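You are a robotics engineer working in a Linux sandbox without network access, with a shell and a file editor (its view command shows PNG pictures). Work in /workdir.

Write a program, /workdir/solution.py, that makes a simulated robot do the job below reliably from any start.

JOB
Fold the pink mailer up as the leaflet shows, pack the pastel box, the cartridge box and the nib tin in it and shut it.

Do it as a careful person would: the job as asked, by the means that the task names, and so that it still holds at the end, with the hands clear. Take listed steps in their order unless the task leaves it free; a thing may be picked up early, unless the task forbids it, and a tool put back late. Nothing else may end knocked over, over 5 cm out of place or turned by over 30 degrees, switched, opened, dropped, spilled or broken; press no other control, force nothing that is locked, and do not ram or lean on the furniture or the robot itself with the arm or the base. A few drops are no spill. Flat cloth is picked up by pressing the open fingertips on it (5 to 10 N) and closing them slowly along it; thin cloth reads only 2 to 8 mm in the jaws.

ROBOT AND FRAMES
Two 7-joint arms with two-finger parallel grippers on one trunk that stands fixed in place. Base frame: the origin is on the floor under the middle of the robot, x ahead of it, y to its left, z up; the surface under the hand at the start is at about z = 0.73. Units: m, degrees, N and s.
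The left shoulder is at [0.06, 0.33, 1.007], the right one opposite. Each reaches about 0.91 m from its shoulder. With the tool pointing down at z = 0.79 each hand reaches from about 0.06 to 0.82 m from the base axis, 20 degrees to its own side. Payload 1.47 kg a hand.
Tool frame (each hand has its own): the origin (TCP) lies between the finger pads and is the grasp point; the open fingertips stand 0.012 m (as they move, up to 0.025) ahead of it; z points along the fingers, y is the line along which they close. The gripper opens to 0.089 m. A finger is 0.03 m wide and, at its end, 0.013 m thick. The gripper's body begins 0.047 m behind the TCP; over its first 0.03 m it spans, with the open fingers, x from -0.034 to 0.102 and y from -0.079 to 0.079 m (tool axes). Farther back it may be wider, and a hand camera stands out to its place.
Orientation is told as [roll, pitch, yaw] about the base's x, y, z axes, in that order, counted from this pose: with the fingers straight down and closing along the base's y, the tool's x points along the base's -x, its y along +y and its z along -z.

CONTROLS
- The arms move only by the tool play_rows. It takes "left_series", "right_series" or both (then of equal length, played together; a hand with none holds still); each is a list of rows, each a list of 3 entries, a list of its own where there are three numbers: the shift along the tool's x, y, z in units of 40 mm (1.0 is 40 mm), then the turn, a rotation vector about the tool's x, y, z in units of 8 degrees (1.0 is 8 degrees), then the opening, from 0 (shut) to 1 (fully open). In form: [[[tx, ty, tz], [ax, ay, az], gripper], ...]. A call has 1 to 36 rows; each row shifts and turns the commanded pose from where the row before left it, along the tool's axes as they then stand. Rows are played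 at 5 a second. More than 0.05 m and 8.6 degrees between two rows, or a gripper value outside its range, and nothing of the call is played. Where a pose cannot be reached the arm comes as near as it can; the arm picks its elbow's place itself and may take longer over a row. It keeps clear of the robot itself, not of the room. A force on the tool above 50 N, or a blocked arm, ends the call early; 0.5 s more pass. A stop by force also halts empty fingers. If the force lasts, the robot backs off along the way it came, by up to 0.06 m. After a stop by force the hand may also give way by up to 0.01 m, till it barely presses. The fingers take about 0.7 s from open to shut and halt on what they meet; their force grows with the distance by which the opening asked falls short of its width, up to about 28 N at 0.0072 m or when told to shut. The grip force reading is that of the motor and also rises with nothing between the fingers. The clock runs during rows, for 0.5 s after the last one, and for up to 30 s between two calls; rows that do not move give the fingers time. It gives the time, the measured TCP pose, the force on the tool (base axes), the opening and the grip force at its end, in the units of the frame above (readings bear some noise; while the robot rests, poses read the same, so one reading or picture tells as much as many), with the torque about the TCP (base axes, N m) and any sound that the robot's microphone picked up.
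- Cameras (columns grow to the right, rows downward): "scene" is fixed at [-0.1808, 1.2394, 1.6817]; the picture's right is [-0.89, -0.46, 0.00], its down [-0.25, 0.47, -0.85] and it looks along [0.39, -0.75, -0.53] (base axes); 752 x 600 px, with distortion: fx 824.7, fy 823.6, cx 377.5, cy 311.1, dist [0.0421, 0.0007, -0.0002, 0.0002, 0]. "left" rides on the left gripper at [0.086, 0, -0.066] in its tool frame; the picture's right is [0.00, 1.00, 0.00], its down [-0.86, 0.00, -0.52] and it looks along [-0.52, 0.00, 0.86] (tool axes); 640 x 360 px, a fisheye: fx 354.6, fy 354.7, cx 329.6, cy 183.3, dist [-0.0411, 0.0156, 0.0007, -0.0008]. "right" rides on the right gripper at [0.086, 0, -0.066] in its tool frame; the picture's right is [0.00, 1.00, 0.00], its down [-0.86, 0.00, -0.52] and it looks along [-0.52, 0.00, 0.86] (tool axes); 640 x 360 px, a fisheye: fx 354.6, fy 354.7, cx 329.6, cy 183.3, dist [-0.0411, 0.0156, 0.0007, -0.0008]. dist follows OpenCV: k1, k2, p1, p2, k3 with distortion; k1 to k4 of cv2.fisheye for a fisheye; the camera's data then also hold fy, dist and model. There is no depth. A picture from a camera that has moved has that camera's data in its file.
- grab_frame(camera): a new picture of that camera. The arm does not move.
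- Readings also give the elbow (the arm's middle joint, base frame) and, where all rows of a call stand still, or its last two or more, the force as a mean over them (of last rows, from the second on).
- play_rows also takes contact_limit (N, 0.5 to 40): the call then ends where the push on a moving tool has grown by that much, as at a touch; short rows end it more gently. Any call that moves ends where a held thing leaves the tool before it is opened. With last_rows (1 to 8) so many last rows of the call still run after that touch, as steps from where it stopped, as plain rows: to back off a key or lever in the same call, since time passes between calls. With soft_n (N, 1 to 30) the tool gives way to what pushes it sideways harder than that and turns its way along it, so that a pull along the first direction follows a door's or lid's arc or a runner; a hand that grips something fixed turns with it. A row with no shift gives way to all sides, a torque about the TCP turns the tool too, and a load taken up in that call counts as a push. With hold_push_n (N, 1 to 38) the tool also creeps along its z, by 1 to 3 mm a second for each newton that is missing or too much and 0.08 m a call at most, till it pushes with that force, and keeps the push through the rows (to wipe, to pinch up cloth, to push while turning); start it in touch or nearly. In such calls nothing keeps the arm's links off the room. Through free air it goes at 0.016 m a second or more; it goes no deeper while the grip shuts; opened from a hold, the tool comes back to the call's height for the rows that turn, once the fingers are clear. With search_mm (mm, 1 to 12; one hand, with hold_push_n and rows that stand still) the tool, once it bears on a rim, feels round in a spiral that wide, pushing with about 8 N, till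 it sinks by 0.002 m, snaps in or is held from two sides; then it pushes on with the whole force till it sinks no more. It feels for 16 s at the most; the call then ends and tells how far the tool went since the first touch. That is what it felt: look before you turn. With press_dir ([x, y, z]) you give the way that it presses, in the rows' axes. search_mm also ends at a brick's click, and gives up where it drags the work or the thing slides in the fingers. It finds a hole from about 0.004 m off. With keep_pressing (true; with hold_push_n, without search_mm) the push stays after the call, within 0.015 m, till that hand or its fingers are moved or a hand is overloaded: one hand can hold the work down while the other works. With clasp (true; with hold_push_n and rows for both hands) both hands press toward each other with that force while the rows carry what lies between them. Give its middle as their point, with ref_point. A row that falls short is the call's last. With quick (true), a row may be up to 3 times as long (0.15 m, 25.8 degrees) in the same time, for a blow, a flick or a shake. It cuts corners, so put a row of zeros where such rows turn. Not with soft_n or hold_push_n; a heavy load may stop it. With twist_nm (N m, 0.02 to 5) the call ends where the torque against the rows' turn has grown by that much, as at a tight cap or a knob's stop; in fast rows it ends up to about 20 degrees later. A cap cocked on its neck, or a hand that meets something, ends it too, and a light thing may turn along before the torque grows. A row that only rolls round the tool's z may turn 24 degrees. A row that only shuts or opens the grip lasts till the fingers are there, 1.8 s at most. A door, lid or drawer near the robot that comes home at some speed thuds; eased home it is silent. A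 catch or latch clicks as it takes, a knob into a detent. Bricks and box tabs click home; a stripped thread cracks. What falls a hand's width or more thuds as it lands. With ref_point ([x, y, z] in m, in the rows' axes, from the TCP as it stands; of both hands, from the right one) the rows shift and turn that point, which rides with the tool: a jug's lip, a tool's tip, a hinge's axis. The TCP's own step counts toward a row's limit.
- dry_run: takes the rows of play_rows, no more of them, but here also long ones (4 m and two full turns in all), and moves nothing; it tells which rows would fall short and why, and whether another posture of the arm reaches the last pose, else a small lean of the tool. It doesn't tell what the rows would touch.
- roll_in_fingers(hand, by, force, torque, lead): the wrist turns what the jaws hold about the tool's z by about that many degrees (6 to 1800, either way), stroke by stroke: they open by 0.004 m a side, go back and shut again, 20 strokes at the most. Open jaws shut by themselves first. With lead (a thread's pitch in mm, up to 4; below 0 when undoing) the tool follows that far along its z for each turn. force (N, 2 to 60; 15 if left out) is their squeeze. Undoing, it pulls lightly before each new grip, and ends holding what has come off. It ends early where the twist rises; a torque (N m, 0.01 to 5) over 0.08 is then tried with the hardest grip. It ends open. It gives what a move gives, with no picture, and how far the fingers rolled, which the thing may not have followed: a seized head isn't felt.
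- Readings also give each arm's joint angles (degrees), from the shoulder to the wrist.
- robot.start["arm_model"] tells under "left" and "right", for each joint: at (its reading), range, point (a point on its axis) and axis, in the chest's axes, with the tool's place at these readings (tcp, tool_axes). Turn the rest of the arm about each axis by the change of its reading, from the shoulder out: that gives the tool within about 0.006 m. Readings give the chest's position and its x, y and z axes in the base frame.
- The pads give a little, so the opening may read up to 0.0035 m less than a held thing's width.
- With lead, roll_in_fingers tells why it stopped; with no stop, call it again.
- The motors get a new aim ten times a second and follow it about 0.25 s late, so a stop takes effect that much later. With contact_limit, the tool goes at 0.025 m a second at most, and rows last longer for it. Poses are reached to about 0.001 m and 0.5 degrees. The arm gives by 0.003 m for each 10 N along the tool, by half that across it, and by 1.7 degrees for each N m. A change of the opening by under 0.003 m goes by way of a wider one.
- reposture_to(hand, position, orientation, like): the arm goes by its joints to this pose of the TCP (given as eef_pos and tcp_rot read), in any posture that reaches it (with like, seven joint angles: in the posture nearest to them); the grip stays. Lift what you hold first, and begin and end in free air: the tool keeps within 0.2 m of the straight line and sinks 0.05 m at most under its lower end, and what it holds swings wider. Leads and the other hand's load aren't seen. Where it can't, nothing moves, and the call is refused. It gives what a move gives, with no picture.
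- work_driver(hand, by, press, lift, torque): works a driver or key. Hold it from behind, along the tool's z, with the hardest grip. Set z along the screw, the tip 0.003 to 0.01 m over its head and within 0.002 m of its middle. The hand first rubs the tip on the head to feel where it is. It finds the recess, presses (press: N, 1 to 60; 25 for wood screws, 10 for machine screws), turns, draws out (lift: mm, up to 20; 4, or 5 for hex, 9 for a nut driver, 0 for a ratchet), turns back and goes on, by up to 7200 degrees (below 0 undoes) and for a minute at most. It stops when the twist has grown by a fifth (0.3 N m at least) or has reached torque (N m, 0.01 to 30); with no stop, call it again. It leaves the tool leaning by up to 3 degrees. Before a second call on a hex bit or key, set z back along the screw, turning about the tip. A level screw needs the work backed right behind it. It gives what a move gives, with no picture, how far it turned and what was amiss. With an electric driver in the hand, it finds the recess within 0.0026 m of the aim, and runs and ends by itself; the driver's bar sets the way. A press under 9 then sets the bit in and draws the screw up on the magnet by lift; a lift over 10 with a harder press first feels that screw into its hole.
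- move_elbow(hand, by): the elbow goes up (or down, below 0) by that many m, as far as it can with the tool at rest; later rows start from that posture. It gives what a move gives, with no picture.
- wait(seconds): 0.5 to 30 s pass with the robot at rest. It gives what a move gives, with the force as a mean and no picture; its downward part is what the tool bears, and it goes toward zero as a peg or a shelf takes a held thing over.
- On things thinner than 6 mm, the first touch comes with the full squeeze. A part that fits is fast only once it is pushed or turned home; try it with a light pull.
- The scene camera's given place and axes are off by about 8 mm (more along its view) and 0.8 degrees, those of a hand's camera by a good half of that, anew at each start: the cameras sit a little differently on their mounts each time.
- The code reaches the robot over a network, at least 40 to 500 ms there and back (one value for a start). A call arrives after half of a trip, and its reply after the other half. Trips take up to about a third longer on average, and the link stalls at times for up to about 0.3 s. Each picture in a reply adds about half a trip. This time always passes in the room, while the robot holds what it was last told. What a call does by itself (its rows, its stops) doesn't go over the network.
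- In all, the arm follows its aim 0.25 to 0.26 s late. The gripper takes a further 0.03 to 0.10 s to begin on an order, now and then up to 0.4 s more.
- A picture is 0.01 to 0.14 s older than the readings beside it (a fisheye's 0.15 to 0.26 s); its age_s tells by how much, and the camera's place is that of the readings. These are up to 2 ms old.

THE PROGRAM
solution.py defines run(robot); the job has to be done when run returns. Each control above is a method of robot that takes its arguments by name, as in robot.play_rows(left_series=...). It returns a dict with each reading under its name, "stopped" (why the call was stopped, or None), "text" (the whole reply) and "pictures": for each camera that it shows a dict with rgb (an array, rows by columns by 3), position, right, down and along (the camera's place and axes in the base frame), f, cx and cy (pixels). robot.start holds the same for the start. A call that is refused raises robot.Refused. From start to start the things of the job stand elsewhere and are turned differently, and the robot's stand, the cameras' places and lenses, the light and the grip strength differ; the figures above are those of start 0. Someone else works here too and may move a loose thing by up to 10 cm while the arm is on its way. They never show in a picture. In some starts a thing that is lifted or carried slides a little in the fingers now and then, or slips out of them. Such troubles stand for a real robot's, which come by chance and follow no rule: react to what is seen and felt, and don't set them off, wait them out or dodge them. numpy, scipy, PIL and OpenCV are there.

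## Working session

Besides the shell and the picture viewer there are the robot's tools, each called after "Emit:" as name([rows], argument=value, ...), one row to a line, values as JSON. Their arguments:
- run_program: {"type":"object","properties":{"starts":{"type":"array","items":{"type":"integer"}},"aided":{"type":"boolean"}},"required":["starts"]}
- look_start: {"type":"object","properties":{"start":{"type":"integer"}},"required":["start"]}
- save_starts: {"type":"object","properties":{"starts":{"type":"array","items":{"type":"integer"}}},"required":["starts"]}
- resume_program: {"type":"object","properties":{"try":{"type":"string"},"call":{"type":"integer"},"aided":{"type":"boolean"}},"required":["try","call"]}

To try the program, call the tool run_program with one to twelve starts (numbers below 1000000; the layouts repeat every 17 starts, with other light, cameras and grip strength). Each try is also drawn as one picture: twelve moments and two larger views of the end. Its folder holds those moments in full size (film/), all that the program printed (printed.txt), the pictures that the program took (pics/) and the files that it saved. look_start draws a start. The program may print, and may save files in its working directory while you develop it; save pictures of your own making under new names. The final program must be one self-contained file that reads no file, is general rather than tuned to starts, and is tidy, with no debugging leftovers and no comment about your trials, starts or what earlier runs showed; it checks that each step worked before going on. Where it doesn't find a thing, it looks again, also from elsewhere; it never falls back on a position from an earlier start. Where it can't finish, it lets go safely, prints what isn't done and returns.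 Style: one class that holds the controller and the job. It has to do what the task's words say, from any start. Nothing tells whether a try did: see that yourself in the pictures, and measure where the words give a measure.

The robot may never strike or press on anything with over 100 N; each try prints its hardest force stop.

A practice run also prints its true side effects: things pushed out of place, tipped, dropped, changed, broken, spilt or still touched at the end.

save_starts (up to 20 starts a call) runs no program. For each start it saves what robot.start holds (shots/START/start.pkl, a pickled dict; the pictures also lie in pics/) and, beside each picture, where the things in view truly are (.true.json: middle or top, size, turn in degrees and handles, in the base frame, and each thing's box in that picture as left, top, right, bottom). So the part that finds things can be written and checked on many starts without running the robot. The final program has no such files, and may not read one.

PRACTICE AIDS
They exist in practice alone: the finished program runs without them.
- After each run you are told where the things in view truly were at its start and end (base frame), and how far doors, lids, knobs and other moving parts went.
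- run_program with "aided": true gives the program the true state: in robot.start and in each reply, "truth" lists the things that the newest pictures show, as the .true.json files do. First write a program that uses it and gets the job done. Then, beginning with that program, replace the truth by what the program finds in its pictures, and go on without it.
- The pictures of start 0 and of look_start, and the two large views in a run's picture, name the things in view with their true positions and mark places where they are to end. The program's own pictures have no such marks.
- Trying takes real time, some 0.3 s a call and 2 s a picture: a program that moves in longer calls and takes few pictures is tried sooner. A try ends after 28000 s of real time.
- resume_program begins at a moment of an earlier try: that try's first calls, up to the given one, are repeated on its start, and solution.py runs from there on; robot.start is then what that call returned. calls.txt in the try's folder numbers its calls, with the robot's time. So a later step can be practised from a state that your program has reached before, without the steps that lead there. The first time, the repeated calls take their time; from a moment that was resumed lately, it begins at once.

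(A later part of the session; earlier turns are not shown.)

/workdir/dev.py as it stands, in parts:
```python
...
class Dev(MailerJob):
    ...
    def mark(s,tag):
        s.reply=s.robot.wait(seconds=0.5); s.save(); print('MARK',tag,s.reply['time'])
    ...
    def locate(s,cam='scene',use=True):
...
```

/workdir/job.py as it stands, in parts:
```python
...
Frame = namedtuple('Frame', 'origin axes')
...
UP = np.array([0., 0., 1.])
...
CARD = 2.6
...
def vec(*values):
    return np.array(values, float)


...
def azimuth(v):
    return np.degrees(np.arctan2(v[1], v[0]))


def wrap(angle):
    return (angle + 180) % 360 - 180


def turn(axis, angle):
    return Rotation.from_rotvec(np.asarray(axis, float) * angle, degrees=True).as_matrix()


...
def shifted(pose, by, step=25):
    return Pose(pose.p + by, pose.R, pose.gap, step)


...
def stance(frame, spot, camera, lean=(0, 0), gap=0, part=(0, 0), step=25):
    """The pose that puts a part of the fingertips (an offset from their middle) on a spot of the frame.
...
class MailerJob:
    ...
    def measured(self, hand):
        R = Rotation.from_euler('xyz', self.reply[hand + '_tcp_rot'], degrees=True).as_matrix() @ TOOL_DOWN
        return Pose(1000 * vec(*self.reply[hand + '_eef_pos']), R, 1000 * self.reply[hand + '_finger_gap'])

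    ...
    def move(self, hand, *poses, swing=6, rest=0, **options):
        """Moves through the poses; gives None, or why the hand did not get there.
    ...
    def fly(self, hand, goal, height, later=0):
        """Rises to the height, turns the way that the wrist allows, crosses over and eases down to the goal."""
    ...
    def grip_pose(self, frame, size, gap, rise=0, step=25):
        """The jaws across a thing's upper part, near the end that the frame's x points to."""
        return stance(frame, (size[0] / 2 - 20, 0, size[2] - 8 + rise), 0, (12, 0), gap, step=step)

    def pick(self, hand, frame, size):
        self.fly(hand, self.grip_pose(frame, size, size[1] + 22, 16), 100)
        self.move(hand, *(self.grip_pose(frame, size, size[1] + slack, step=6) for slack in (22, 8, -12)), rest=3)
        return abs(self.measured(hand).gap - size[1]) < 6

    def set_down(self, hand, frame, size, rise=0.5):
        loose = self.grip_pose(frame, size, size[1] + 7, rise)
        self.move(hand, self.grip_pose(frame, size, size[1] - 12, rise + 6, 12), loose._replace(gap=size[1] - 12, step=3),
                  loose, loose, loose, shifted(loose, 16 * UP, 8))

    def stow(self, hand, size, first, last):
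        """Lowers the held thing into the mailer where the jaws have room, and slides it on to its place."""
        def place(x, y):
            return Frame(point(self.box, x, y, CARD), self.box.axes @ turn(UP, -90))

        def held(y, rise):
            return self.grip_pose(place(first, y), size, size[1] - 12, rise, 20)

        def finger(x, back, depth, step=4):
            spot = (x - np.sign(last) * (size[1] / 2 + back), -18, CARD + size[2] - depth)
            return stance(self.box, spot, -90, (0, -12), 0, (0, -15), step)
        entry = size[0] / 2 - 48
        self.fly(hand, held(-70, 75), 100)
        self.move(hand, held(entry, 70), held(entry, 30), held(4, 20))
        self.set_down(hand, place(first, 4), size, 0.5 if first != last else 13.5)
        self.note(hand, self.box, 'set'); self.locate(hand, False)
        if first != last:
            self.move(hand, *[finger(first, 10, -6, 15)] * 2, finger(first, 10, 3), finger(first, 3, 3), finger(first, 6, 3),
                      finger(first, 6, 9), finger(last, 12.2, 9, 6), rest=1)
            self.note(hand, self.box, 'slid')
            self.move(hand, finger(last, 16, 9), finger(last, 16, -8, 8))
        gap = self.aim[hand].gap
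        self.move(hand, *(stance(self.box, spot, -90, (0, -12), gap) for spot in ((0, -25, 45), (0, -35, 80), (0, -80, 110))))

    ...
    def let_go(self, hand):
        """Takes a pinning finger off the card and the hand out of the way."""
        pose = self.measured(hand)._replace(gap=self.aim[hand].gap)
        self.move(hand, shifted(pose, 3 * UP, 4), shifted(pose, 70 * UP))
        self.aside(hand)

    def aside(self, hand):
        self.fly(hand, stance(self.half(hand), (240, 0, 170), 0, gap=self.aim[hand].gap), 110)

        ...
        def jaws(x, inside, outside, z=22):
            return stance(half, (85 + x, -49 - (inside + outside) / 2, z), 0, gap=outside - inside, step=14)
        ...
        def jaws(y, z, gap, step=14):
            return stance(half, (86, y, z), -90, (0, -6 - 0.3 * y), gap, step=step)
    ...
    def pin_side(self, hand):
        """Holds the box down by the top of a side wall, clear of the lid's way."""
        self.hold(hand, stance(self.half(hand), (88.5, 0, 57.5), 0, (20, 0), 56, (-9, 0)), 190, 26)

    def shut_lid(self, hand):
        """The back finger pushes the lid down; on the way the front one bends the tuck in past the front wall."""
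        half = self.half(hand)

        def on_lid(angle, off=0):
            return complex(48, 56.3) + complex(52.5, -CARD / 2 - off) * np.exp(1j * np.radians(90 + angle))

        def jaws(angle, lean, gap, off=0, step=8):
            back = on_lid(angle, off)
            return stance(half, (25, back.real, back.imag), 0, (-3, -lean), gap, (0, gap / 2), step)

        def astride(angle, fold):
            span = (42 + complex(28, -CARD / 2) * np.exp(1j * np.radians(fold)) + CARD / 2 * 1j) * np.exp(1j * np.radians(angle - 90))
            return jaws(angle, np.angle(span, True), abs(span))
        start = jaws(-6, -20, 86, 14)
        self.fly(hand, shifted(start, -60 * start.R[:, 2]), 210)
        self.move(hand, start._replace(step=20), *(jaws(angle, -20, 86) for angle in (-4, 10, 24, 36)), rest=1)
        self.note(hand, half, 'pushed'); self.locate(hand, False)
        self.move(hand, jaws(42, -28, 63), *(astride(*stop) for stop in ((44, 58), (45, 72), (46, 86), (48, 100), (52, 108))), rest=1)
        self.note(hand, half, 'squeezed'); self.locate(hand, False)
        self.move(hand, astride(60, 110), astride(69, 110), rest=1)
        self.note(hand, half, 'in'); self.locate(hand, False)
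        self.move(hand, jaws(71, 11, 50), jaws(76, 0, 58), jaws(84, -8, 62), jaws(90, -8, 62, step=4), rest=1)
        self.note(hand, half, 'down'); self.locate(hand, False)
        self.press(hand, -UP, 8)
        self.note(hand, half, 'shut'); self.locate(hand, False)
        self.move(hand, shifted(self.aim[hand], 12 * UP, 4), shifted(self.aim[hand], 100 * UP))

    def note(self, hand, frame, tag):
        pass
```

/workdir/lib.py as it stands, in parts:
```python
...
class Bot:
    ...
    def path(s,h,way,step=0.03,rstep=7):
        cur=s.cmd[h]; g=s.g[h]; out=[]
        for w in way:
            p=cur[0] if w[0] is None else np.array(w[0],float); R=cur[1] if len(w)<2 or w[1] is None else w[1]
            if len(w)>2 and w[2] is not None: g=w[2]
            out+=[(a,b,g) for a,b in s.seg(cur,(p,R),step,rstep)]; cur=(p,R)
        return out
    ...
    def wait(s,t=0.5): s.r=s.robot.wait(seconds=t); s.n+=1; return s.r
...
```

Emit:
resume_program(try="099_start0", call=255, aided=true)

```text
start 0: the program ran to its end; ended at 709 s after 60 calls; force stops 0; side effects: none; picture: runs/106_start0/film.png
truly, at the start (base frame, m): pink mailer middle [0.336, -0.126, 0.731], turned -103.0 degrees; pastel box middle [0.499, 0.161, 0.739], turned -111.0 degrees; pink mailer inside top [0.34, -0.126, 0.733], turned -103.0 degrees; cartridge box middle [0.599, 0.105, 0.738], turned -114.0 degrees; nib tin middle [0.302, 0.188, 0.738], turned -58.0 degrees; pink mailer tuck flap middle [0.553, -0.175, 0.731], turned to -0.0 degrees (shut 90.0, open 0.0); pink mailer lid middle [0.484, -0.159, 0.731], turned to -0.0 degrees (shut 90.0, open 0.0); pink mailer right lid wing middle [0.463, -0.254, 0.731], turned to 0.0 degrees (shut 90.0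, open 0.0); pink mailer left lid wing middle [0.506, -0.065, 0.731], turned to 0.0 degrees (shut 90.0, open 0.0); pink mailer back wall middle [0.411, -0.143, 0.731], turned to -0.0 degrees (shut 90.0, open 0.0); mailer leaflet middle [0.752, -0.064, 0.863], turned -92.0 degrees; pink mailer right back ear middle [0.386, -0.246, 0.731], turned to 0.0 degrees (shut 90.0, open 0.0); pink mailer left back ear middle [0.433, -0.039, 0.731], turned to 0.0 degrees (shut 90.0, open 0.0); teal art marker cap middle [0.42, 0.289, 0.74], turned 82.0 degrees; yellow art marker cap middle [0.328, 0.286, 0.74], turned 102.0 degrees; pink mailer right outer wall middle [0.31, -0.239, 0.731], turned to -0.0 degrees (shut 90.0, open 0.0)
truly, at the end (base frame, m): pink mailer middle [0.434, -0.007, 0.731], turned -74.0 degrees; pastel box middle [0.428, 0.013, 0.742], turned -164.0 degrees; pink mailer inside top [0.438, -0.006, 0.733], turned -74.0 degrees; cartridge box middle [0.457, -0.062, 0.741], turned -164.0 degrees; nib tin middle [0.444, -0.027, 0.741], turned -164.0 degrees; pink mailer tuck flap middle [0.459, 0.0, 0.896], turned to 50.2 degrees (shut 90.0, open 0.0); pink mailer right wall top middle [0.458, -0.089, 0.787], turned to 84.1 degrees (shut 90.0, open 0.0); pink mailer right outer wall middle [0.459, -0.092, 0.759], turned to 89.5 degrees (shut 90.0, open 0.0); pink mailer right inner wall middle [0.457, -0.086, 0.761], turned to 95.2 degrees (shut 90.0, open 0.0); pink mailer right front ear middle [0.428, -0.098, 0.76], turned to 89.4 degrees (shut 90.0, open 0.0); pink mailer right lid wing middle [0.481, -0.073, 0.834], turned to 94.0 degrees (shut 90.0, open 0.0); pink mailer lid middle [0.479, 0.005, 0.834], turned to 0.2 degrees (shut 90.0, open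 0.0); pink mailer left lid wing middle [0.439, 0.085, 0.834], turned to 56.7 degrees (shut 90.0, open 0.0); pink mailer back wall middle [0.481, 0.006, 0.759], turned to 91.4 degrees (shut 90.0, open 0.0); pink mailer front wall middle [0.384, -0.022, 0.759], turned to 83.6 degrees (shut 90.0, open 0.0); pink mailer left wall top middle [0.411, 0.075, 0.786], turned to 91.4 degrees (shut 90.0, open 0.0)
truly, parts that move: pink mailer tuck flap turns from 90 (shut) to 0 (open) degrees: -0 at the start, -0 to 111.7 on the way, 50.2 at the end; pink mailer lid turns from 90 (shut) to 0 (open) degrees: -0 at the start, -1.4 to 26.2 on the way, 0.2 at the end; pink mailer right lid wing turns from 90 (shut) to 0 (open) degrees: 0 at the start, 0 to 94.4 on the way, 94 at the end; pink mailer left lid wing turns from 90 (shut) to 0 (open) degrees: 0 at the start, 0 to 93.9 on the way, 56.7 at the end; pink mailer back wall turns from 90 (shut) to 0 (open) degrees: -0 at the start, -0 to 91.4 on the way, 91.4 at the end; pink mailer right back ear turns from 90 (shut) to 0 (open) degrees: 0 at the start, 0 to 90.3 on the way, 89.4 at the end; pink mailer left back ear turns from 90 (shut) to 0 (open) degrees: 0 at the start, 0 to 89.3 on the way, 89.3 at the end; pink mailer right outer wall turns from 90 (shut) to 0 (open) degrees: -0 at the start, -0 to 90.5 on the way, 89.5 at the end
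-0.8 -0.3  1.6] gap 0.0/22 F [0.1 0.2 0.6]
   at [490.  -22.8] -94.0 tilt 0 t=622 bw=85 fw=82 lwt=84 rbe=90 rfe=90 riw=99 rlw=94 row=90 rwt=80 tf=58
cartridge box True 39.300000000000004
   set l tip [19.9 -4.5 28.3] err [-0.2  0.4  0.1] gap 47.3/0 F [-0.7  0.2  0.1]
   at [490.8 -22.8] -93.9 tilt 0 t=638 bw=85 fw=82 liw=95 lwt=84 rbe=90 rfe=90 riw=99 rlw=94 row=90 rwt=80
   slid l tip [16.9 -4.5 13.9] err [-0.4 -1.2  0.2] gap 0.0/23 F [-0.  -1.3  0.8]
   at [491.  -22.6] -94.0 tilt 0 t=647 bw=85 fw=82 lwt=84 rbe=90 rfe=90 riw=99 rlw=94 row=90 rwt=80 tf=58
nib tin True 36.0
   set l tip [ 4.3 -5.2 41.3] err [-0.7  0.8  0.2] gap 42.9/0 F [-0.3 -1.   0.1]
   at [491.1 -22. ] -93.6 tilt 0 t=662 bw=82 fw=82 liw=95 lwt=84 rbe=90 rfe=90 riw=99 rlw=94 row=90 rwt=80
   at [491. -22.] -93.2 tilt 0 t=665 bw=82 fw=82 lwt=84 rbe=90 rfe=90 riw=99 rlw=94 row=90 rwt=80 tf=58
      pastel box [-43.4   4.6  12. ] -93 0
      cartridge box [48.8  4.8 11. ] -86 0
      nib tin [ 4.8  3.3 11. ] -91 0
MARK packed 667.2
   at [491. -22.] -93.2 tilt 0 t=672 bw=82 fw=82 llw=56 rbe=90 rfe=90 riw=99 rlw=94 row=90 rwt=80 tf=58
   pushed l tip [ 27.2 -17.1 119.8] err [2.7 4.6 4.9] gap 88.0/5 F [2.  6.3 4.8]
   at [488.2 -21.1] -91.6 tilt 0 t=678 fw=82 llw=56 lwt=86 l=22 rbe=90 rfe=90 riw=99 rlw=94 row=90 rwt=80 tf=58 (bw~102)
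   squeezed l tip [ 28.3  -3.6 104.8] err [ 3.7 10.2 13.9] gap 55.9/24 F [ 5.8  9.5 14.3]
   at [483.9 -20.9] -89.1 tilt 0 t=682 bw=91 llw=56 lwt=86 l=16 rbe=90 rfe=90 riw=99 rlw=94 row=90 rwt=80 tf=103
   in l tip [27.4 -4.6 93.2] err [ 2.6 15.8 22.7] gap 49.7/17 F [ 8.  16.2 24.8]
   at [483.8 -21. ] -89.1 tilt 0 t=684 liw=87 llw=54 lwt=92 l=24 rbe=90 rfe=90 riw=99 rlw=94 row=90 rwt=80 tf=112 (bw~103)
   down l tip [ 24.1 -15.6  95.5] err [ 0.  17.4 28.7] gap 80.2/24 F [10.   5.9 35.4]
   at [483.1 -21. ] -88.9 tilt 0 t=688 fw=84 llw=50 lwt=92 l=25 rbe=90 rfe=90 riw=99 rlw=94 row=90 rwt=80 tf=48 (bw~103)
   shut l tip [ 25.4 -20.4  97.8] err [ 1.  13.  13.4] gap 82.9/22 F [-0.5 15.1 10.7]
   at [479.1 -19.8] -87.0 tilt 0 t=698 fw=84 llw=44 lwt=92 l=26 rbe=90 rfe=90 riw=99 rlw=94 row=90 rwt=80 tf=42 (bw~103)
  ! left 700.1 stopped in row 3 (right hand): the held thing left the tool; the commanded pose is now the measured one
  ! left 705.0 stopped in row 9 (left hand): the held thing left the tool; the commanded pose is now the measured one
   at [434.1  -7.4] -73.8 tilt 0 t=707 bw=91 fw=84 llw=57 rbe=89 rfe=89 riw=95 rlw=94 row=90 rwt=84 tf=50
MARK shut 709.0
```

```bash
cd /workdir && grep wait runs/106_start0/calls.txt | tail -2; python - <<'E'
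s=open('job.py').read()
s=s.replace('''        self.move(hand, shifted(self.aim[hand], 12 * UP, 4), shifted(self.aim[hand], 100 * UP))
''','''
        def front(y, z, step):
            return stance(half, (25, y, z), 0, (-3, -14), 62, (0, -31), step)
        self.move(hand, jaws(90, -8, 62, 5, 4), front(-72, 60, 10), front(-70, 47, 6), front(-50.5, 47, 4), rest=1)
        self.note(hand, half, 'square'); self.locate(hand, False)
        self.move(hand, front(-62, 52, 6), front(-62, 130, 25))
''')
open('job.py','w').write(s)
E
cat > solution.py <<'E'
import sys; sys.path.insert(0,'/workdir')
from dev import *
def run(robot):
    s=Dev(robot); h='left'
    s.locate(h); s.shut_lid(h); s.locate(h,False); s.aside(h); s.let_go('right'); s.locate(h,False); s.robot.wait(seconds=20); s.locate('right',False)
E
```

```text
290 667.2 s wait
315 709.0 s wait
```

Emit:
resume_program(try="106_start0", call=290, aided=true)

```text
start 0: the program ran to its end; ended at 738 s after 31 calls; force stops 0; side effects: none; picture: runs/107_start0/film.png
truly, at the start (base frame, m): pink mailer middle [0.336, -0.126, 0.731], turned -103.0 degrees; pastel box middle [0.499, 0.161, 0.739], turned -111.0 degrees; pink mailer inside top [0.34, -0.126, 0.733], turned -103.0 degrees; cartridge box middle [0.599, 0.105, 0.738], turned -114.0 degrees; nib tin middle [0.302, 0.188, 0.738], turned -58.0 degrees; pink mailer tuck flap middle [0.553, -0.175, 0.731], turned to -0.0 degrees (shut 90.0, open 0.0); pink mailer lid middle [0.484, -0.159, 0.731], turned to -0.0 degrees (shut 90.0, open 0.0); pink mailer right lid wing middle [0.463, -0.254, 0.731], turned to 0.0 degrees (shut 90.0, open 0.0); pink mailer left lid wing middle [0.506, -0.065, 0.731], turned to 0.0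 degrees (shut 90.0, open 0.0); pink mailer back wall middle [0.411, -0.143, 0.731], turned to -0.0 degrees (shut 90.0, open 0.0); mailer leaflet middle [0.752, -0.064, 0.863], turned -92.0 degrees; pink mailer right back ear middle [0.386, -0.246, 0.731], turned to 0.0 degrees (shut 90.0, open 0.0); pink mailer left back ear middle [0.433, -0.039, 0.731], turned to 0.0 degrees (shut 90.0, open 0.0); teal art marker cap middle [0.42, 0.289, 0.74], turned 82.0 degrees; yellow art marker cap middle [0.328, 0.286, 0.74], turned 102.0 degrees; pink mailer right outer wall middle [0.31, -0.239, 0.731], turned to -0.0 degrees (shut 90.0, open 0.0)
truly, at the end (base frame, m): pink mailer middle [0.455, -0.011, 0.731], turned -85.0 degrees; pastel box middle [0.453, 0.033, 0.742], turned -177.0 degrees; pink mailer inside top [0.459, -0.011, 0.733], turned -85.0 degrees; cartridge box middle [0.463, -0.059, 0.741], turned -171.0 degrees; nib tin middle [0.457, -0.015, 0.741], turned -174.0 degrees; pink mailer left lid wing middle [0.47, 0.079, 0.83], turned to 56.1 degrees (shut 90.0, open 0.0); pink mailer right lid wing middle [0.482, -0.084, 0.83], turned to 94.2 degrees (shut 90.0, open 0.0); pink mailer left wall top middle [0.447, 0.074, 0.786], turned to 91.1 degrees (shut 90.0, open 0.0); teal art marker cap middle [0.42, 0.289, 0.74], turned 82.0 degrees; pink mailer right wall top middle [0.463, -0.096, 0.787], turned to 80.4 degrees (shut 90.0, open 0.0); pink mailer left outer wall middle [0.447, 0.077, 0.759], turned to 89.5 degrees (shut 90.0, open 0.0); pink mailer left inner wall middle [0.448, 0.07, 0.76], turned to 88.1 degrees (shut 90.0, open 0.0); orange art marker cap middle [0.436, 0.341, 0.74], turned 89.0 degrees; pink mailer right outer wall middle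 [0.463, -0.099, 0.759], turned to 89.6 degrees (shut 90.0, open 0.0); pink mailer left front ear middle [0.416, 0.071, 0.76], turned to 89.4 degrees (shut 90.0, open 0.0); pink mailer right inner wall middle [0.463, -0.092, 0.761], turned to 98.7 degrees (shut 90.0, open 0.0)
truly, parts that move: pink mailer tuck flap turns from 90 (shut) to 0 (open) degrees: -0 at the start, -0 to 110.3 on the way, 60 at the end; pink mailer lid turns from 90 (shut) to 0 (open) degrees: -0 at the start, -1.4 to 28.1 on the way, 10.3 at the end; pink mailer right lid wing turns from 90 (shut) to 0 (open) degrees: 0 at the start, 0 to 94.4 on the way, 94.2 at the end; pink mailer left lid wing turns from 90 (shut) to 0 (open) degrees: 0 at the start, 0 to 93.9 on the way, 56.1 at the end; pink mailer back wall turns from 90 (shut) to 0 (open) degrees: -0 at the start, -0 to 91.4 on the way, 90.6 at the end; pink mailer right back ear turns from 90 (shut) to 0 (open) degrees: 0 at the start, 0 to 90.1 on the way, 89.4 at the end; pink mailer left back ear turns from 90 (shut) to 0 (open) degrees: 0 at the start, 0 to 89.4 on the way, 89.4 at the end; pink mailer right outer wall turns from 90 (shut) to 0 (open) degrees: -0 at the start, -0 to 90.4 on the way, 89.6 at the end
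restored 0.5
   at [491. -22.] -93.2 tilt 0 t=667 bw=82 fw=82 lwt=84 rbe=90 rfe=90 riw=99 rlw=94 row=90 rwt=80 tf=58
   pushed l tip [ 25.7 -16.8 120.1] err [1.1 4.9 5.1] gap 88.3/4 F [1.6 6.7 4.8]
   at [488.2 -21.1] -91.6 tilt 0 t=676 fw=82 liw=96 llw=55 lwt=85 l=21 rbe=90 riw=99 rlw=94 row=90 rwt=80 tf=58 (bw~101)
   squeezed l tip [ 26.9  -4.1 104.4] err [ 2.4  9.7 13.4] gap 56.4/25 F [ 2.3 10.5 11.1]
   at [483.9 -20.6] -89.2 tilt 0 t=679 bw=91 liw=94 llw=56 lwt=86 l=17 rbe=90 riw=99 rlw=94 row=90 rwt=80 tf=103
   in l tip [26.2 -5.6 94. ] err [ 1.5 14.9 23.5] gap 49.9/19 F [ 5.8 14.8 24.5]
   at [483.1 -20.4] -88.9 tilt 0 t=682 fw=83 liw=87 llw=53 lwt=92 l=24 rbe=90 riw=99 rlw=94 row=90 rwt=80 tf=110 (bw~103)
   down l tip [ 23.8 -16.3  98.1] err [-0.1 16.7 31.4] gap 79.9/23 F [10.1  5.8 37. ]
   at [483.1 -20.7] -88.8 tilt 0 t=685 fw=84 liw=87 llw=48 lwt=92 l=25 rbe=90 riw=99 rlw=94 row=90 rwt=80 tf=43 (bw~103)
   shut l tip [ 24.4 -21.4  99. ] err [ 0.2 12.1 14.1] gap 83.1/23 F [-0.3 13.2 11.8]
   at [481.  -20.1] -88.0 tilt 0 t=696 fw=84 liw=88 llw=38 lwt=92 l=28 rbe=90 riw=99 rlw=94 row=90 rwt=80 tf=34 (bw~104)
  ! left 698.6 stopped in row 9 (right hand): the held thing left the tool; the commanded pose is now the measured one
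  ! right 699.9 stopped in row 3 (left hand): the held thing left the tool; the commanded pose is now the measured one
   square l tip [ 26.  -13.3  74.8] err [ 1.6  6.3 19.1] gap 66.1/10 F [11.8 -4.7 29.3]
   at [464.2 -19.9] -83.0 tilt 0 t=703 bw=84 liw=88 llw=56 lwt=91 l=28 rbe=90 riw=99 rlw=94 row=90 rwt=80 tf=87
  ! left 706.1 stopped in row 7 (left hand): the held thing left the tool; the commanded pose is now the measured one
   at [451.3 -16.2] -81.1 tilt 0 t=708 bw=91 liw=88 llw=56 lwt=91 l=14 rbe=89 riw=99 rlw=94 row=90 rwt=80 tf=60
   at [455. -11.] -84.9 tilt 0 t=716 lbe=89 lfe=89 liw=88 llw=56 low=90 lwt=91 rlw=94 row=90 rwt=80 (bw~106)
   at [455. -11.] -84.9 tilt 0 t=716 lfe=89 liw=88 llw=56 low=90 lwt=91 riw=99 rlw=94 row=90 rwt=80 (bw~106)
```

```bash
cd /workdir && python - <<'E'
s=open('job.py').read()
s=s.replace("self.fly(hand, self.grip_pose(frame, size, size[1] + 22, 16), 100)","self.fly(hand, self.grip_pose(frame, size, size[1] + 22, 16), 200)")
s=s.replace("self.fly(hand, held(-70, 75), 100)","self.fly(hand, held(-50, 75), 215)")
s=s.replace("held(4, 20))\n        self.set_down(hand, place(first, 4),","held(depth, 20))\n        self.set_down(hand, place(first, depth),")
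s=s.replace("        entry = size[0] / 2 - 48\n","        entry, depth = size[0] / 2 - 48, size[0] / 2 - 36\n")
s=s.replace("(size[1] / 2 + back), -18, CARD","(size[1] / 2 + back), size[0] / 2 - 52, CARD")
open('job.py','w').write(s)
E
cat > solution.py <<'E'
import sys; sys.path.insert(0,'/workdir')
from dev import *
def show(s):
    for n in ('pastel box','cartridge box','nib tin'):
        if n in s.truth:
            t=s.truth[n]; print('     ',n,(1000*vec(*t['centre'])-s.box.origin)@s.box.axes,'%.0f'%wrap(t['yaw']-azimuth(s.box.axes[:,0])),t.get('tilt'))
def run(robot):
    s=Dev(robot); h='left'; s.locate('right'); s.pin_side('right'); s.locate('right')
    spots={'pastel box':((521,301),(78,50,18),-14,-44.5),'cartridge box':((590,299),(58,40,17),20,49.5),'nib tin':((561,201),(60,36,17),5,5)}
    for n,(p,size,a,b) in spots.items():
        print(n,s.pick(h,Frame(vec(*p,730),turn(UP,-90)),size),s.measured(h).gap)
        if n=='nib tin': s.locate('scene',False)
        s.stow(h,size,a,b); s.locate(h)
        if abs(((1000*vec(*s.truth[n]['centre'])-s.box.origin)@s.box.axes)[0]-b)>5: show(s); return
    show(s); s.locate('scene',False); s.mark('packed')
    if s.truth['left lid wing']['now']<90: return
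    s.shut_lid(h); s.locate(h,False); s.aside(h); s.let_go('right'); s.robot.wait(seconds=20); s.locate('right',False)
E
```

```text
(no output)
```

Emit:
resume_program(try="099_start0", call=255, aided=true)

```text
start 0: the program crashed; ended at 673 s after 37 calls; force stops 0; side effects: post box right side is still touched; post box right roll is still touched; picture: runs/108_start0/film.png
truly, at the start (base frame, m): pink mailer middle [0.336, -0.126, 0.731], turned -103.0 degrees; pastel box middle [0.499, 0.161, 0.739], turned -111.0 degrees; pink mailer inside top [0.34, -0.126, 0.733], turned -103.0 degrees; cartridge box middle [0.599, 0.105, 0.738], turned -114.0 degrees; nib tin middle [0.302, 0.188, 0.738], turned -58.0 degrees; pink mailer tuck flap middle [0.553, -0.175, 0.731], turned to -0.0 degrees (shut 90.0, open 0.0); pink mailer lid middle [0.484, -0.159, 0.731], turned to -0.0 degrees (shut 90.0, open 0.0); pink mailer right lid wing middle [0.463, -0.254, 0.731], turned to 0.0 degrees (shut 90.0, open 0.0); pink mailer left lid wing middle [0.506, -0.065, 0.731], turned to 0.0 degrees (shut 90.0, open 0.0); pink mailer back wall middle [0.411, -0.143, 0.731], turned to -0.0 degrees (shut 90.0, open 0.0); mailer leaflet middle [0.752, -0.064, 0.863], turned -92.0 degrees; pink mailer right back ear middle [0.386, -0.246, 0.731], turned to 0.0 degrees (shut 90.0, open 0.0); pink mailer left back ear middle [0.433, -0.039, 0.731], turned to 0.0 degrees (shut 90.0, open 0.0); teal art marker cap middle [0.42, 0.289, 0.74], turned 82.0 degrees; yellow art marker cap middle [0.328, 0.286, 0.74], turned 102.0 degrees; pink mailer right outer wall middle [0.31, -0.239, 0.731], turned to -0.0 degrees (shut 90.0, open 0.0)
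truly, at the end (base frame, m): pink mailer middle [0.492, -0.022, 0.731], turned -94.0 degrees; pastel box middle [0.497, 0.022, 0.742], turned 175.0 degrees; pink mailer inside top [0.496, -0.022, 0.733], turned -94.0 degrees; cartridge box middle [0.482, -0.071, 0.741], turned 176.0 degrees; nib tin middle [0.483, -0.027, 0.741], turned 176.0 degrees; pink mailer right wall top middle [0.487, -0.106, 0.787], turned to 80.5 degrees (shut 90.0, open 0.0); pink mailer right outer wall middle [0.486, -0.11, 0.759], turned to 90.4 degrees (shut 90.0, open 0.0); pink mailer right inner wall middle [0.487, -0.103, 0.761], turned to 98.6 degrees (shut 90.0, open 0.0); pink mailer right front ear middle [0.455, -0.105, 0.76], turned to 90.3 degrees (shut 90.0, open 0.0); pink mailer right back ear middle [0.517, -0.109, 0.759], turned to 90.0 degrees (shut 90.0, open 0.0); pink mailer right lid wing middle [0.526, -0.1, 0.836], turned to 94.3 degrees (shut 90.0, open 0.0); pink mailer front wall middle [0.439, -0.019, 0.758], turned to 82.5 degrees (shut 90.0, open 0.0); pink mailer lid middle [0.55, -0.026, 0.834], turned to -1.3 degrees (shut 90.0, open 0.0); pink mailer back wall middle [0.543, -0.025, 0.759], turned to 85.2 degrees (shut 90.0, open 0.0); pink mailer tuck flap middle [0.537, -0.025, 0.896], turned to 55.9 degrees (shut 90.0, open 0.0); pink mailer left wall top middle [0.497, 0.063, 0.787], turned to 83.9 degrees (shut 90.0, open 0.0)
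truly, parts that move: pink mailer tuck flap turns from 90 (shut) to 0 (open) degrees: -0 at the start, -0 to 57.9 on the way, 55.9 at the end; pink mailer lid turns from 90 (shut) to 0 (open) degrees: -0 at the start, -1.4 to -0 on the way, -1.3 at the end; pink mailer right lid wing turns from 90 (shut) to 0 (open) degrees: 0 at the start, 0 to 94.4 on the way, 94.3 at the end; pink mailer left lid wing turns from 90 (shut) to 0 (open) degrees: 0 at the start, 0 to 93.9 on the way, 93.9 at the end; pink mailer back wall turns from 90 (shut) to 0 (open) degrees: -0 at the start, -0 to 85.3 on the way, 85.2 at the end; pink mailer right back ear turns from 90 (shut) to 0 (open) degrees: 0 at the start, 0 to 90.1 on the way, 90 at the end; pink mailer left back ear turns from 90 (shut) to 0 (open) degrees: 0 at the start, 0 to 89.3 on the way, 89.3 at the end; pink mailer right outer wall turns from 90 (shut) to 0 (open) degrees: -0 at the start, -0 to 90.5 on the way, 90.4 at the end
restored 0.6
   at [489.3 -22.9] -94.2 tilt 0 t=587 lbe=89 lfe=89 liw=95 llw=94 low=89 lwt=84 rlw=94 rwt=80 tf=58 (bw~95)
   at [489.5 -23.1] -94.0 tilt 0 t=597 bw=85 fw=82 llw=94 rbe=90 rfe=90 riw=99 rlw=94 row=90 rwt=80 tf=58
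pastel box True 49.7
   set l tip [-14.1 -17.1  28.1] err [-0.2 -1.1 -1.1] gap 57.1/0 F [-0.4  0.6  0.5]
   at [490.3 -22.8] -94.1 tilt 0 t=615 bw=85 fw=82 lfe=89 liw=95 lwt=84 rbe=90 rfe=90 riw=99 rlw=94 row=90 rwt=80
   slid l tip [-7.6  1.3 15.8] err [-0.4 -0.4  1.1] gap 0.1/22 F [-0.3 -0.1  0. ]
   at [490.8 -22.8] -93.9 tilt 0 t=624 bw=85 fw=82 lwt=84 rbe=90 rfe=90 riw=99 rlw=94 row=90 rwt=80 tf=56
cartridge box True 39.199999999999996
   set l tip [ 20.  -16.   27.8] err [-0.1 -0.  -0.4] gap 47.3/0 F [-0.6  0.1  0.1]
   at [491.  -22.8] -94.0 tilt 0 t=642 bw=85 fw=82 lfe=89 liw=95 rbe=90 rfe=90 riw=99 rlw=94 row=90 rwt=80
   slid l tip [ 16.8 -10.5  14.1] err [-0.6 -2.2  0.4] gap 0.0/23 F [-0.  -1.2  0.8]
   at [491.2 -22.5] -93.8 tilt 0 t=651 bw=85 fw=82 lwt=84 rbe=90 rfe=90 riw=99 rlw=94 row=90 rwt=80 tf=56
nib tin True 36.1
   at [491.4 -22. ] -93.7 tilt 0 t=658 bw=85 fw=82 lbe=89 low=89 rbe=90 rfe=90 riw=99 rlw=94 row=90 rwt=80
   set l tip [  5.5 -16.6  40.7] err [ 0.4 -0.6 -0.4] gap 42.9/0 F [-0.5 -0.5 -0.3]
   at [492. -22.] -93.8 tilt 0 t=668 bw=85 fw=82 liw=95 lwt=84 rbe=90 rfe=90 riw=99 rlw=94 row=90 rwt=80
   at [492. -22.] -93.8 tilt 0 t=670 bw=85 fw=82 lwt=84 rbe=90 rfe=90 riw=99 rlw=94 row=90 rwt=80 tf=56
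      pastel box [-43.3   2.1  12. ] -91 0
      cartridge box [49.5 -6.7 11. ] -90 0
      nib tin [ 5.5 -8.6 11. ] -90 0
   at [492. -22.] -93.8 tilt 0 t=670 bw=85 fw=82 lwt=84 rbe=90 rfe=90 riw=99 rlw=94 row=90 rwt=80 tf=56
MARK packed 672.9
Traceback (most recent call last):
  File "solution.py", line 16, in run
    if s.truth['left lid wing']['now']<90: return
       ~~~~~~~^^^^^^^^^^^^^^^^^
KeyError: 'left lid wing'
```

```bash
cd /workdir && grep wait runs/108_start0/calls.txt | tail -1; sed -i 's|size\[0\] / 2 - 52, CARD|-22, CARD|' job.py; cat > solution.py <<'E'
import sys; sys.path.insert(0,'/workdir')
from dev import *
def run(robot):
    s=Dev(robot); h='left'
    s.shut_lid(h); s.locate(h,False); s.aside(h); s.let_go('right'); s.locate(h,False); s.robot.wait(seconds=20); s.locate('right',False)
E
```

```text
292 672.9 s wait
```

Emit:
resume_program(try="108_start0", call=292, aided=true)

```text
start 0: the program ran to its end; ended at 740 s after 28 calls; force stops 0; side effects: none; picture: runs/109_start0/film.png
truly, at the start (base frame, m): pink mailer middle [0.336, -0.126, 0.731], turned -103.0 degrees; pastel box middle [0.499, 0.161, 0.739], turned -111.0 degrees; pink mailer inside top [0.34, -0.126, 0.733], turned -103.0 degrees; cartridge box middle [0.599, 0.105, 0.738], turned -114.0 degrees; nib tin middle [0.302, 0.188, 0.738], turned -58.0 degrees; pink mailer tuck flap middle [0.553, -0.175, 0.731], turned to -0.0 degrees (shut 90.0, open 0.0); pink mailer lid middle [0.484, -0.159, 0.731], turned to -0.0 degrees (shut 90.0, open 0.0); pink mailer right lid wing middle [0.463, -0.254, 0.731], turned to 0.0 degrees (shut 90.0, open 0.0); pink mailer left lid wing middle [0.506, -0.065, 0.731], turned to 0.0 degrees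 (shut 90.0, open 0.0); pink mailer back wall middle [0.411, -0.143, 0.731], turned to -0.0 degrees (shut 90.0, open 0.0); mailer leaflet middle [0.752, -0.064, 0.863], turned -92.0 degrees; pink mailer right back ear middle [0.386, -0.246, 0.731], turned to 0.0 degrees (shut 90.0, open 0.0); pink mailer left back ear middle [0.433, -0.039, 0.731], turned to 0.0 degrees (shut 90.0, open 0.0); teal art marker cap middle [0.42, 0.289, 0.74], turned 82.0 degrees; yellow art marker cap middle [0.328, 0.286, 0.74], turned 102.0 degrees; pink mailer right outer wall middle [0.31, -0.239, 0.731], turned to -0.0 degrees (shut 90.0, open 0.0)
truly, at the end (base frame, m): pink mailer left wall top middle [0.493, 0.065, 0.787], turned to 83.7 degrees (shut 90.0, open 0.0); pink mailer right wall top middle [0.486, -0.106, 0.787], turned to 80.6 degrees (shut 90.0, open 0.0); teal art marker cap middle [0.42, 0.289, 0.74], turned 82.0 degrees; pink mailer left outer wall middle [0.494, 0.068, 0.759], turned to 89.5 degrees (shut 90.0, open 0.0); pink mailer left inner wall middle [0.493, 0.061, 0.761], turned to 95.5 degrees (shut 90.0, open 0.0); pink mailer right outer wall middle [0.486, -0.109, 0.759], turned to 89.6 degrees (shut 90.0, open 0.0); pink mailer right inner wall middle [0.486, -0.102, 0.761], turned to 98.6 degrees (shut 90.0, open 0.0); orange art marker cap middle [0.436, 0.341, 0.74], turned 89.0 degrees; album spacer middle [0.414, -0.445, 0.747], turned -90.0 degrees; purple art marker cap middle [0.43, 0.392, 0.74], turned 98.0 degrees; yellow art marker cap middle [0.328, 0.286, 0.74], turned 102.0 degrees; album spacer middle [0.37, -0.445, 0.747], turned -90.0 degrees; pink mailer lid middle [0.49, -0.021, 0.784], turned to 91.4 degrees (shut 90.0, open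 0.0); spacer rest middle [0.348, -0.445, 0.738], turned 0.0 degrees; pink mailer back wall middle [0.538, -0.023, 0.759], turned to 91.3 degrees (shut 90.0, open 0.0); album spacer middle [0.326, -0.445, 0.747], turned -90.0 degrees
truly, parts that move: pink mailer tuck flap turns from 90 (shut) to 0 (open) degrees: -0 at the start, -0 to 115.5 on the way, 88.1 at the end; pink mailer lid turns from 90 (shut) to 0 (open) degrees: -0 at the start, -1.4 to 91.5 on the way, 91.4 at the end; pink mailer right lid wing turns from 90 (shut) to 0 (open) degrees: 0 at the start, 0 to 94.4 on the way, 94.3 at the end; pink mailer left lid wing turns from 90 (shut) to 0 (open) degrees: 0 at the start, 0 to 93.9 on the way, 93.8 at the end; pink mailer back wall turns from 90 (shut) to 0 (open) degrees: -0 at the start, -0 to 91.3 on the way, 91.3 at the end; pink mailer right back ear turns from 90 (shut) to 0 (open) degrees: 0 at the start, 0 to 90.1 on the way, 89.4 at the end; pink mailer left back ear turns from 90 (shut) to 0 (open) degrees: 0 at the start, 0 to 89.4 on the way, 89.4 at the end; pink mailer right outer wall turns from 90 (shut) to 0 (open) degrees: -0 at the start, -0 to 90.5 on the way, 89.6 at the end
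restored 1.1
   pushed l tip [ 24.3 -20.7 116.8] err [-0.2  1.3  2.1] gap 87.3/2 F [0.7 4.5 2.1]
   at [490.9 -21.9] -93.1 tilt 0 t=681 fw=82 liw=96 llw=94 lwt=84 l=30 rbe=90 riw=99 rlw=94 row=90 rwt=80 tf=56 (bw~105)
   squeezed l tip [ 25.4 -15.9  93.8] err [ 0.5 -1.1  4.3] gap 47.0/4 F [0.4 0.2 3.7]
   at [487.  -20.9] -92.0 tilt 0 t=685 fw=82 llw=94 lwt=84 l=42 rbe=90 rfe=90 riw=99 rlw=94 row=90 rwt=81 tf=111 (bw~111)
   in l tip [ 24.9 -22.6  72.9] err [-0.3 -1.4  3.4] gap 45.3/4 F [-0.5 -0.4  2.5]
   at [488.  -20.9] -92.0 tilt 0 t=687 fw=82 llw=94 lwt=84 l=61 rbe=90 rfe=90 riw=99 rlw=94 row=90 rwt=81 tf=116 (bw~120)
   down l tip [ 24.4 -35.6  66.5] err [-0.4 -0.6  4.5] gap 62.7/0 F [1.1 1.3 4.2]
   at [488.  -20.9] -92.0 tilt 0 t=690 fw=82 lfe=89 llw=94 lwt=84 l=84 rbe=90 riw=99 rlw=94 row=90 rwt=81 tf=93 (bw~130)
   shut l tip [ 24.4 -34.9  59.9] err [-0.3 -0.1  6. ] gap 63.2/2 F [-0.4  1.   6.3]
   at [488.  -20.9] -92.0 tilt 0 t=700 fw=82 llw=94 lwt=84 l=91 rbe=90 rfe=90 riw=99 rlw=94 row=90 rwt=81 tf=88 (bw~133)
   square l tip [ 26.7 -23.3  55.7] err [ 1.9 -2.7  0.9] gap 63.6/2 F [ 1.  -4.3  2.1]
   at [489.1 -20.9] -92.9 tilt 0 t=705 fw=89 liw=96 llw=94 lwt=84 l=92 rbe=90 riw=99 rlw=94 row=90 rwt=81 tf=88 (bw~132)
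   at [489.8 -20.8] -92.8 tilt 0 t=708 bw=91 fw=89 llw=94 lwt=84 l=91 rbe=90 riw=99 rlw=94 row=90 rwt=81 tf=88
  ! right 712.8 stopped in row 5 (right hand): the held thing left the tool; the commanded pose is now the measured one
   at [490.  -20.7] -92.7 tilt 0 t=718 lbe=89 lfe=89 liw=96 llw=94 low=90 lwt=84 riw=99 rlw=94 row=90 rwt=81 (bw~146)
   at [490.  -20.7] -92.7 tilt 0 t=718 lfe=89 liw=96 llw=94 low=90 lwt=84 rbe=89 riw=99 rlw=94 row=90 rwt=81 (bw~146)
```

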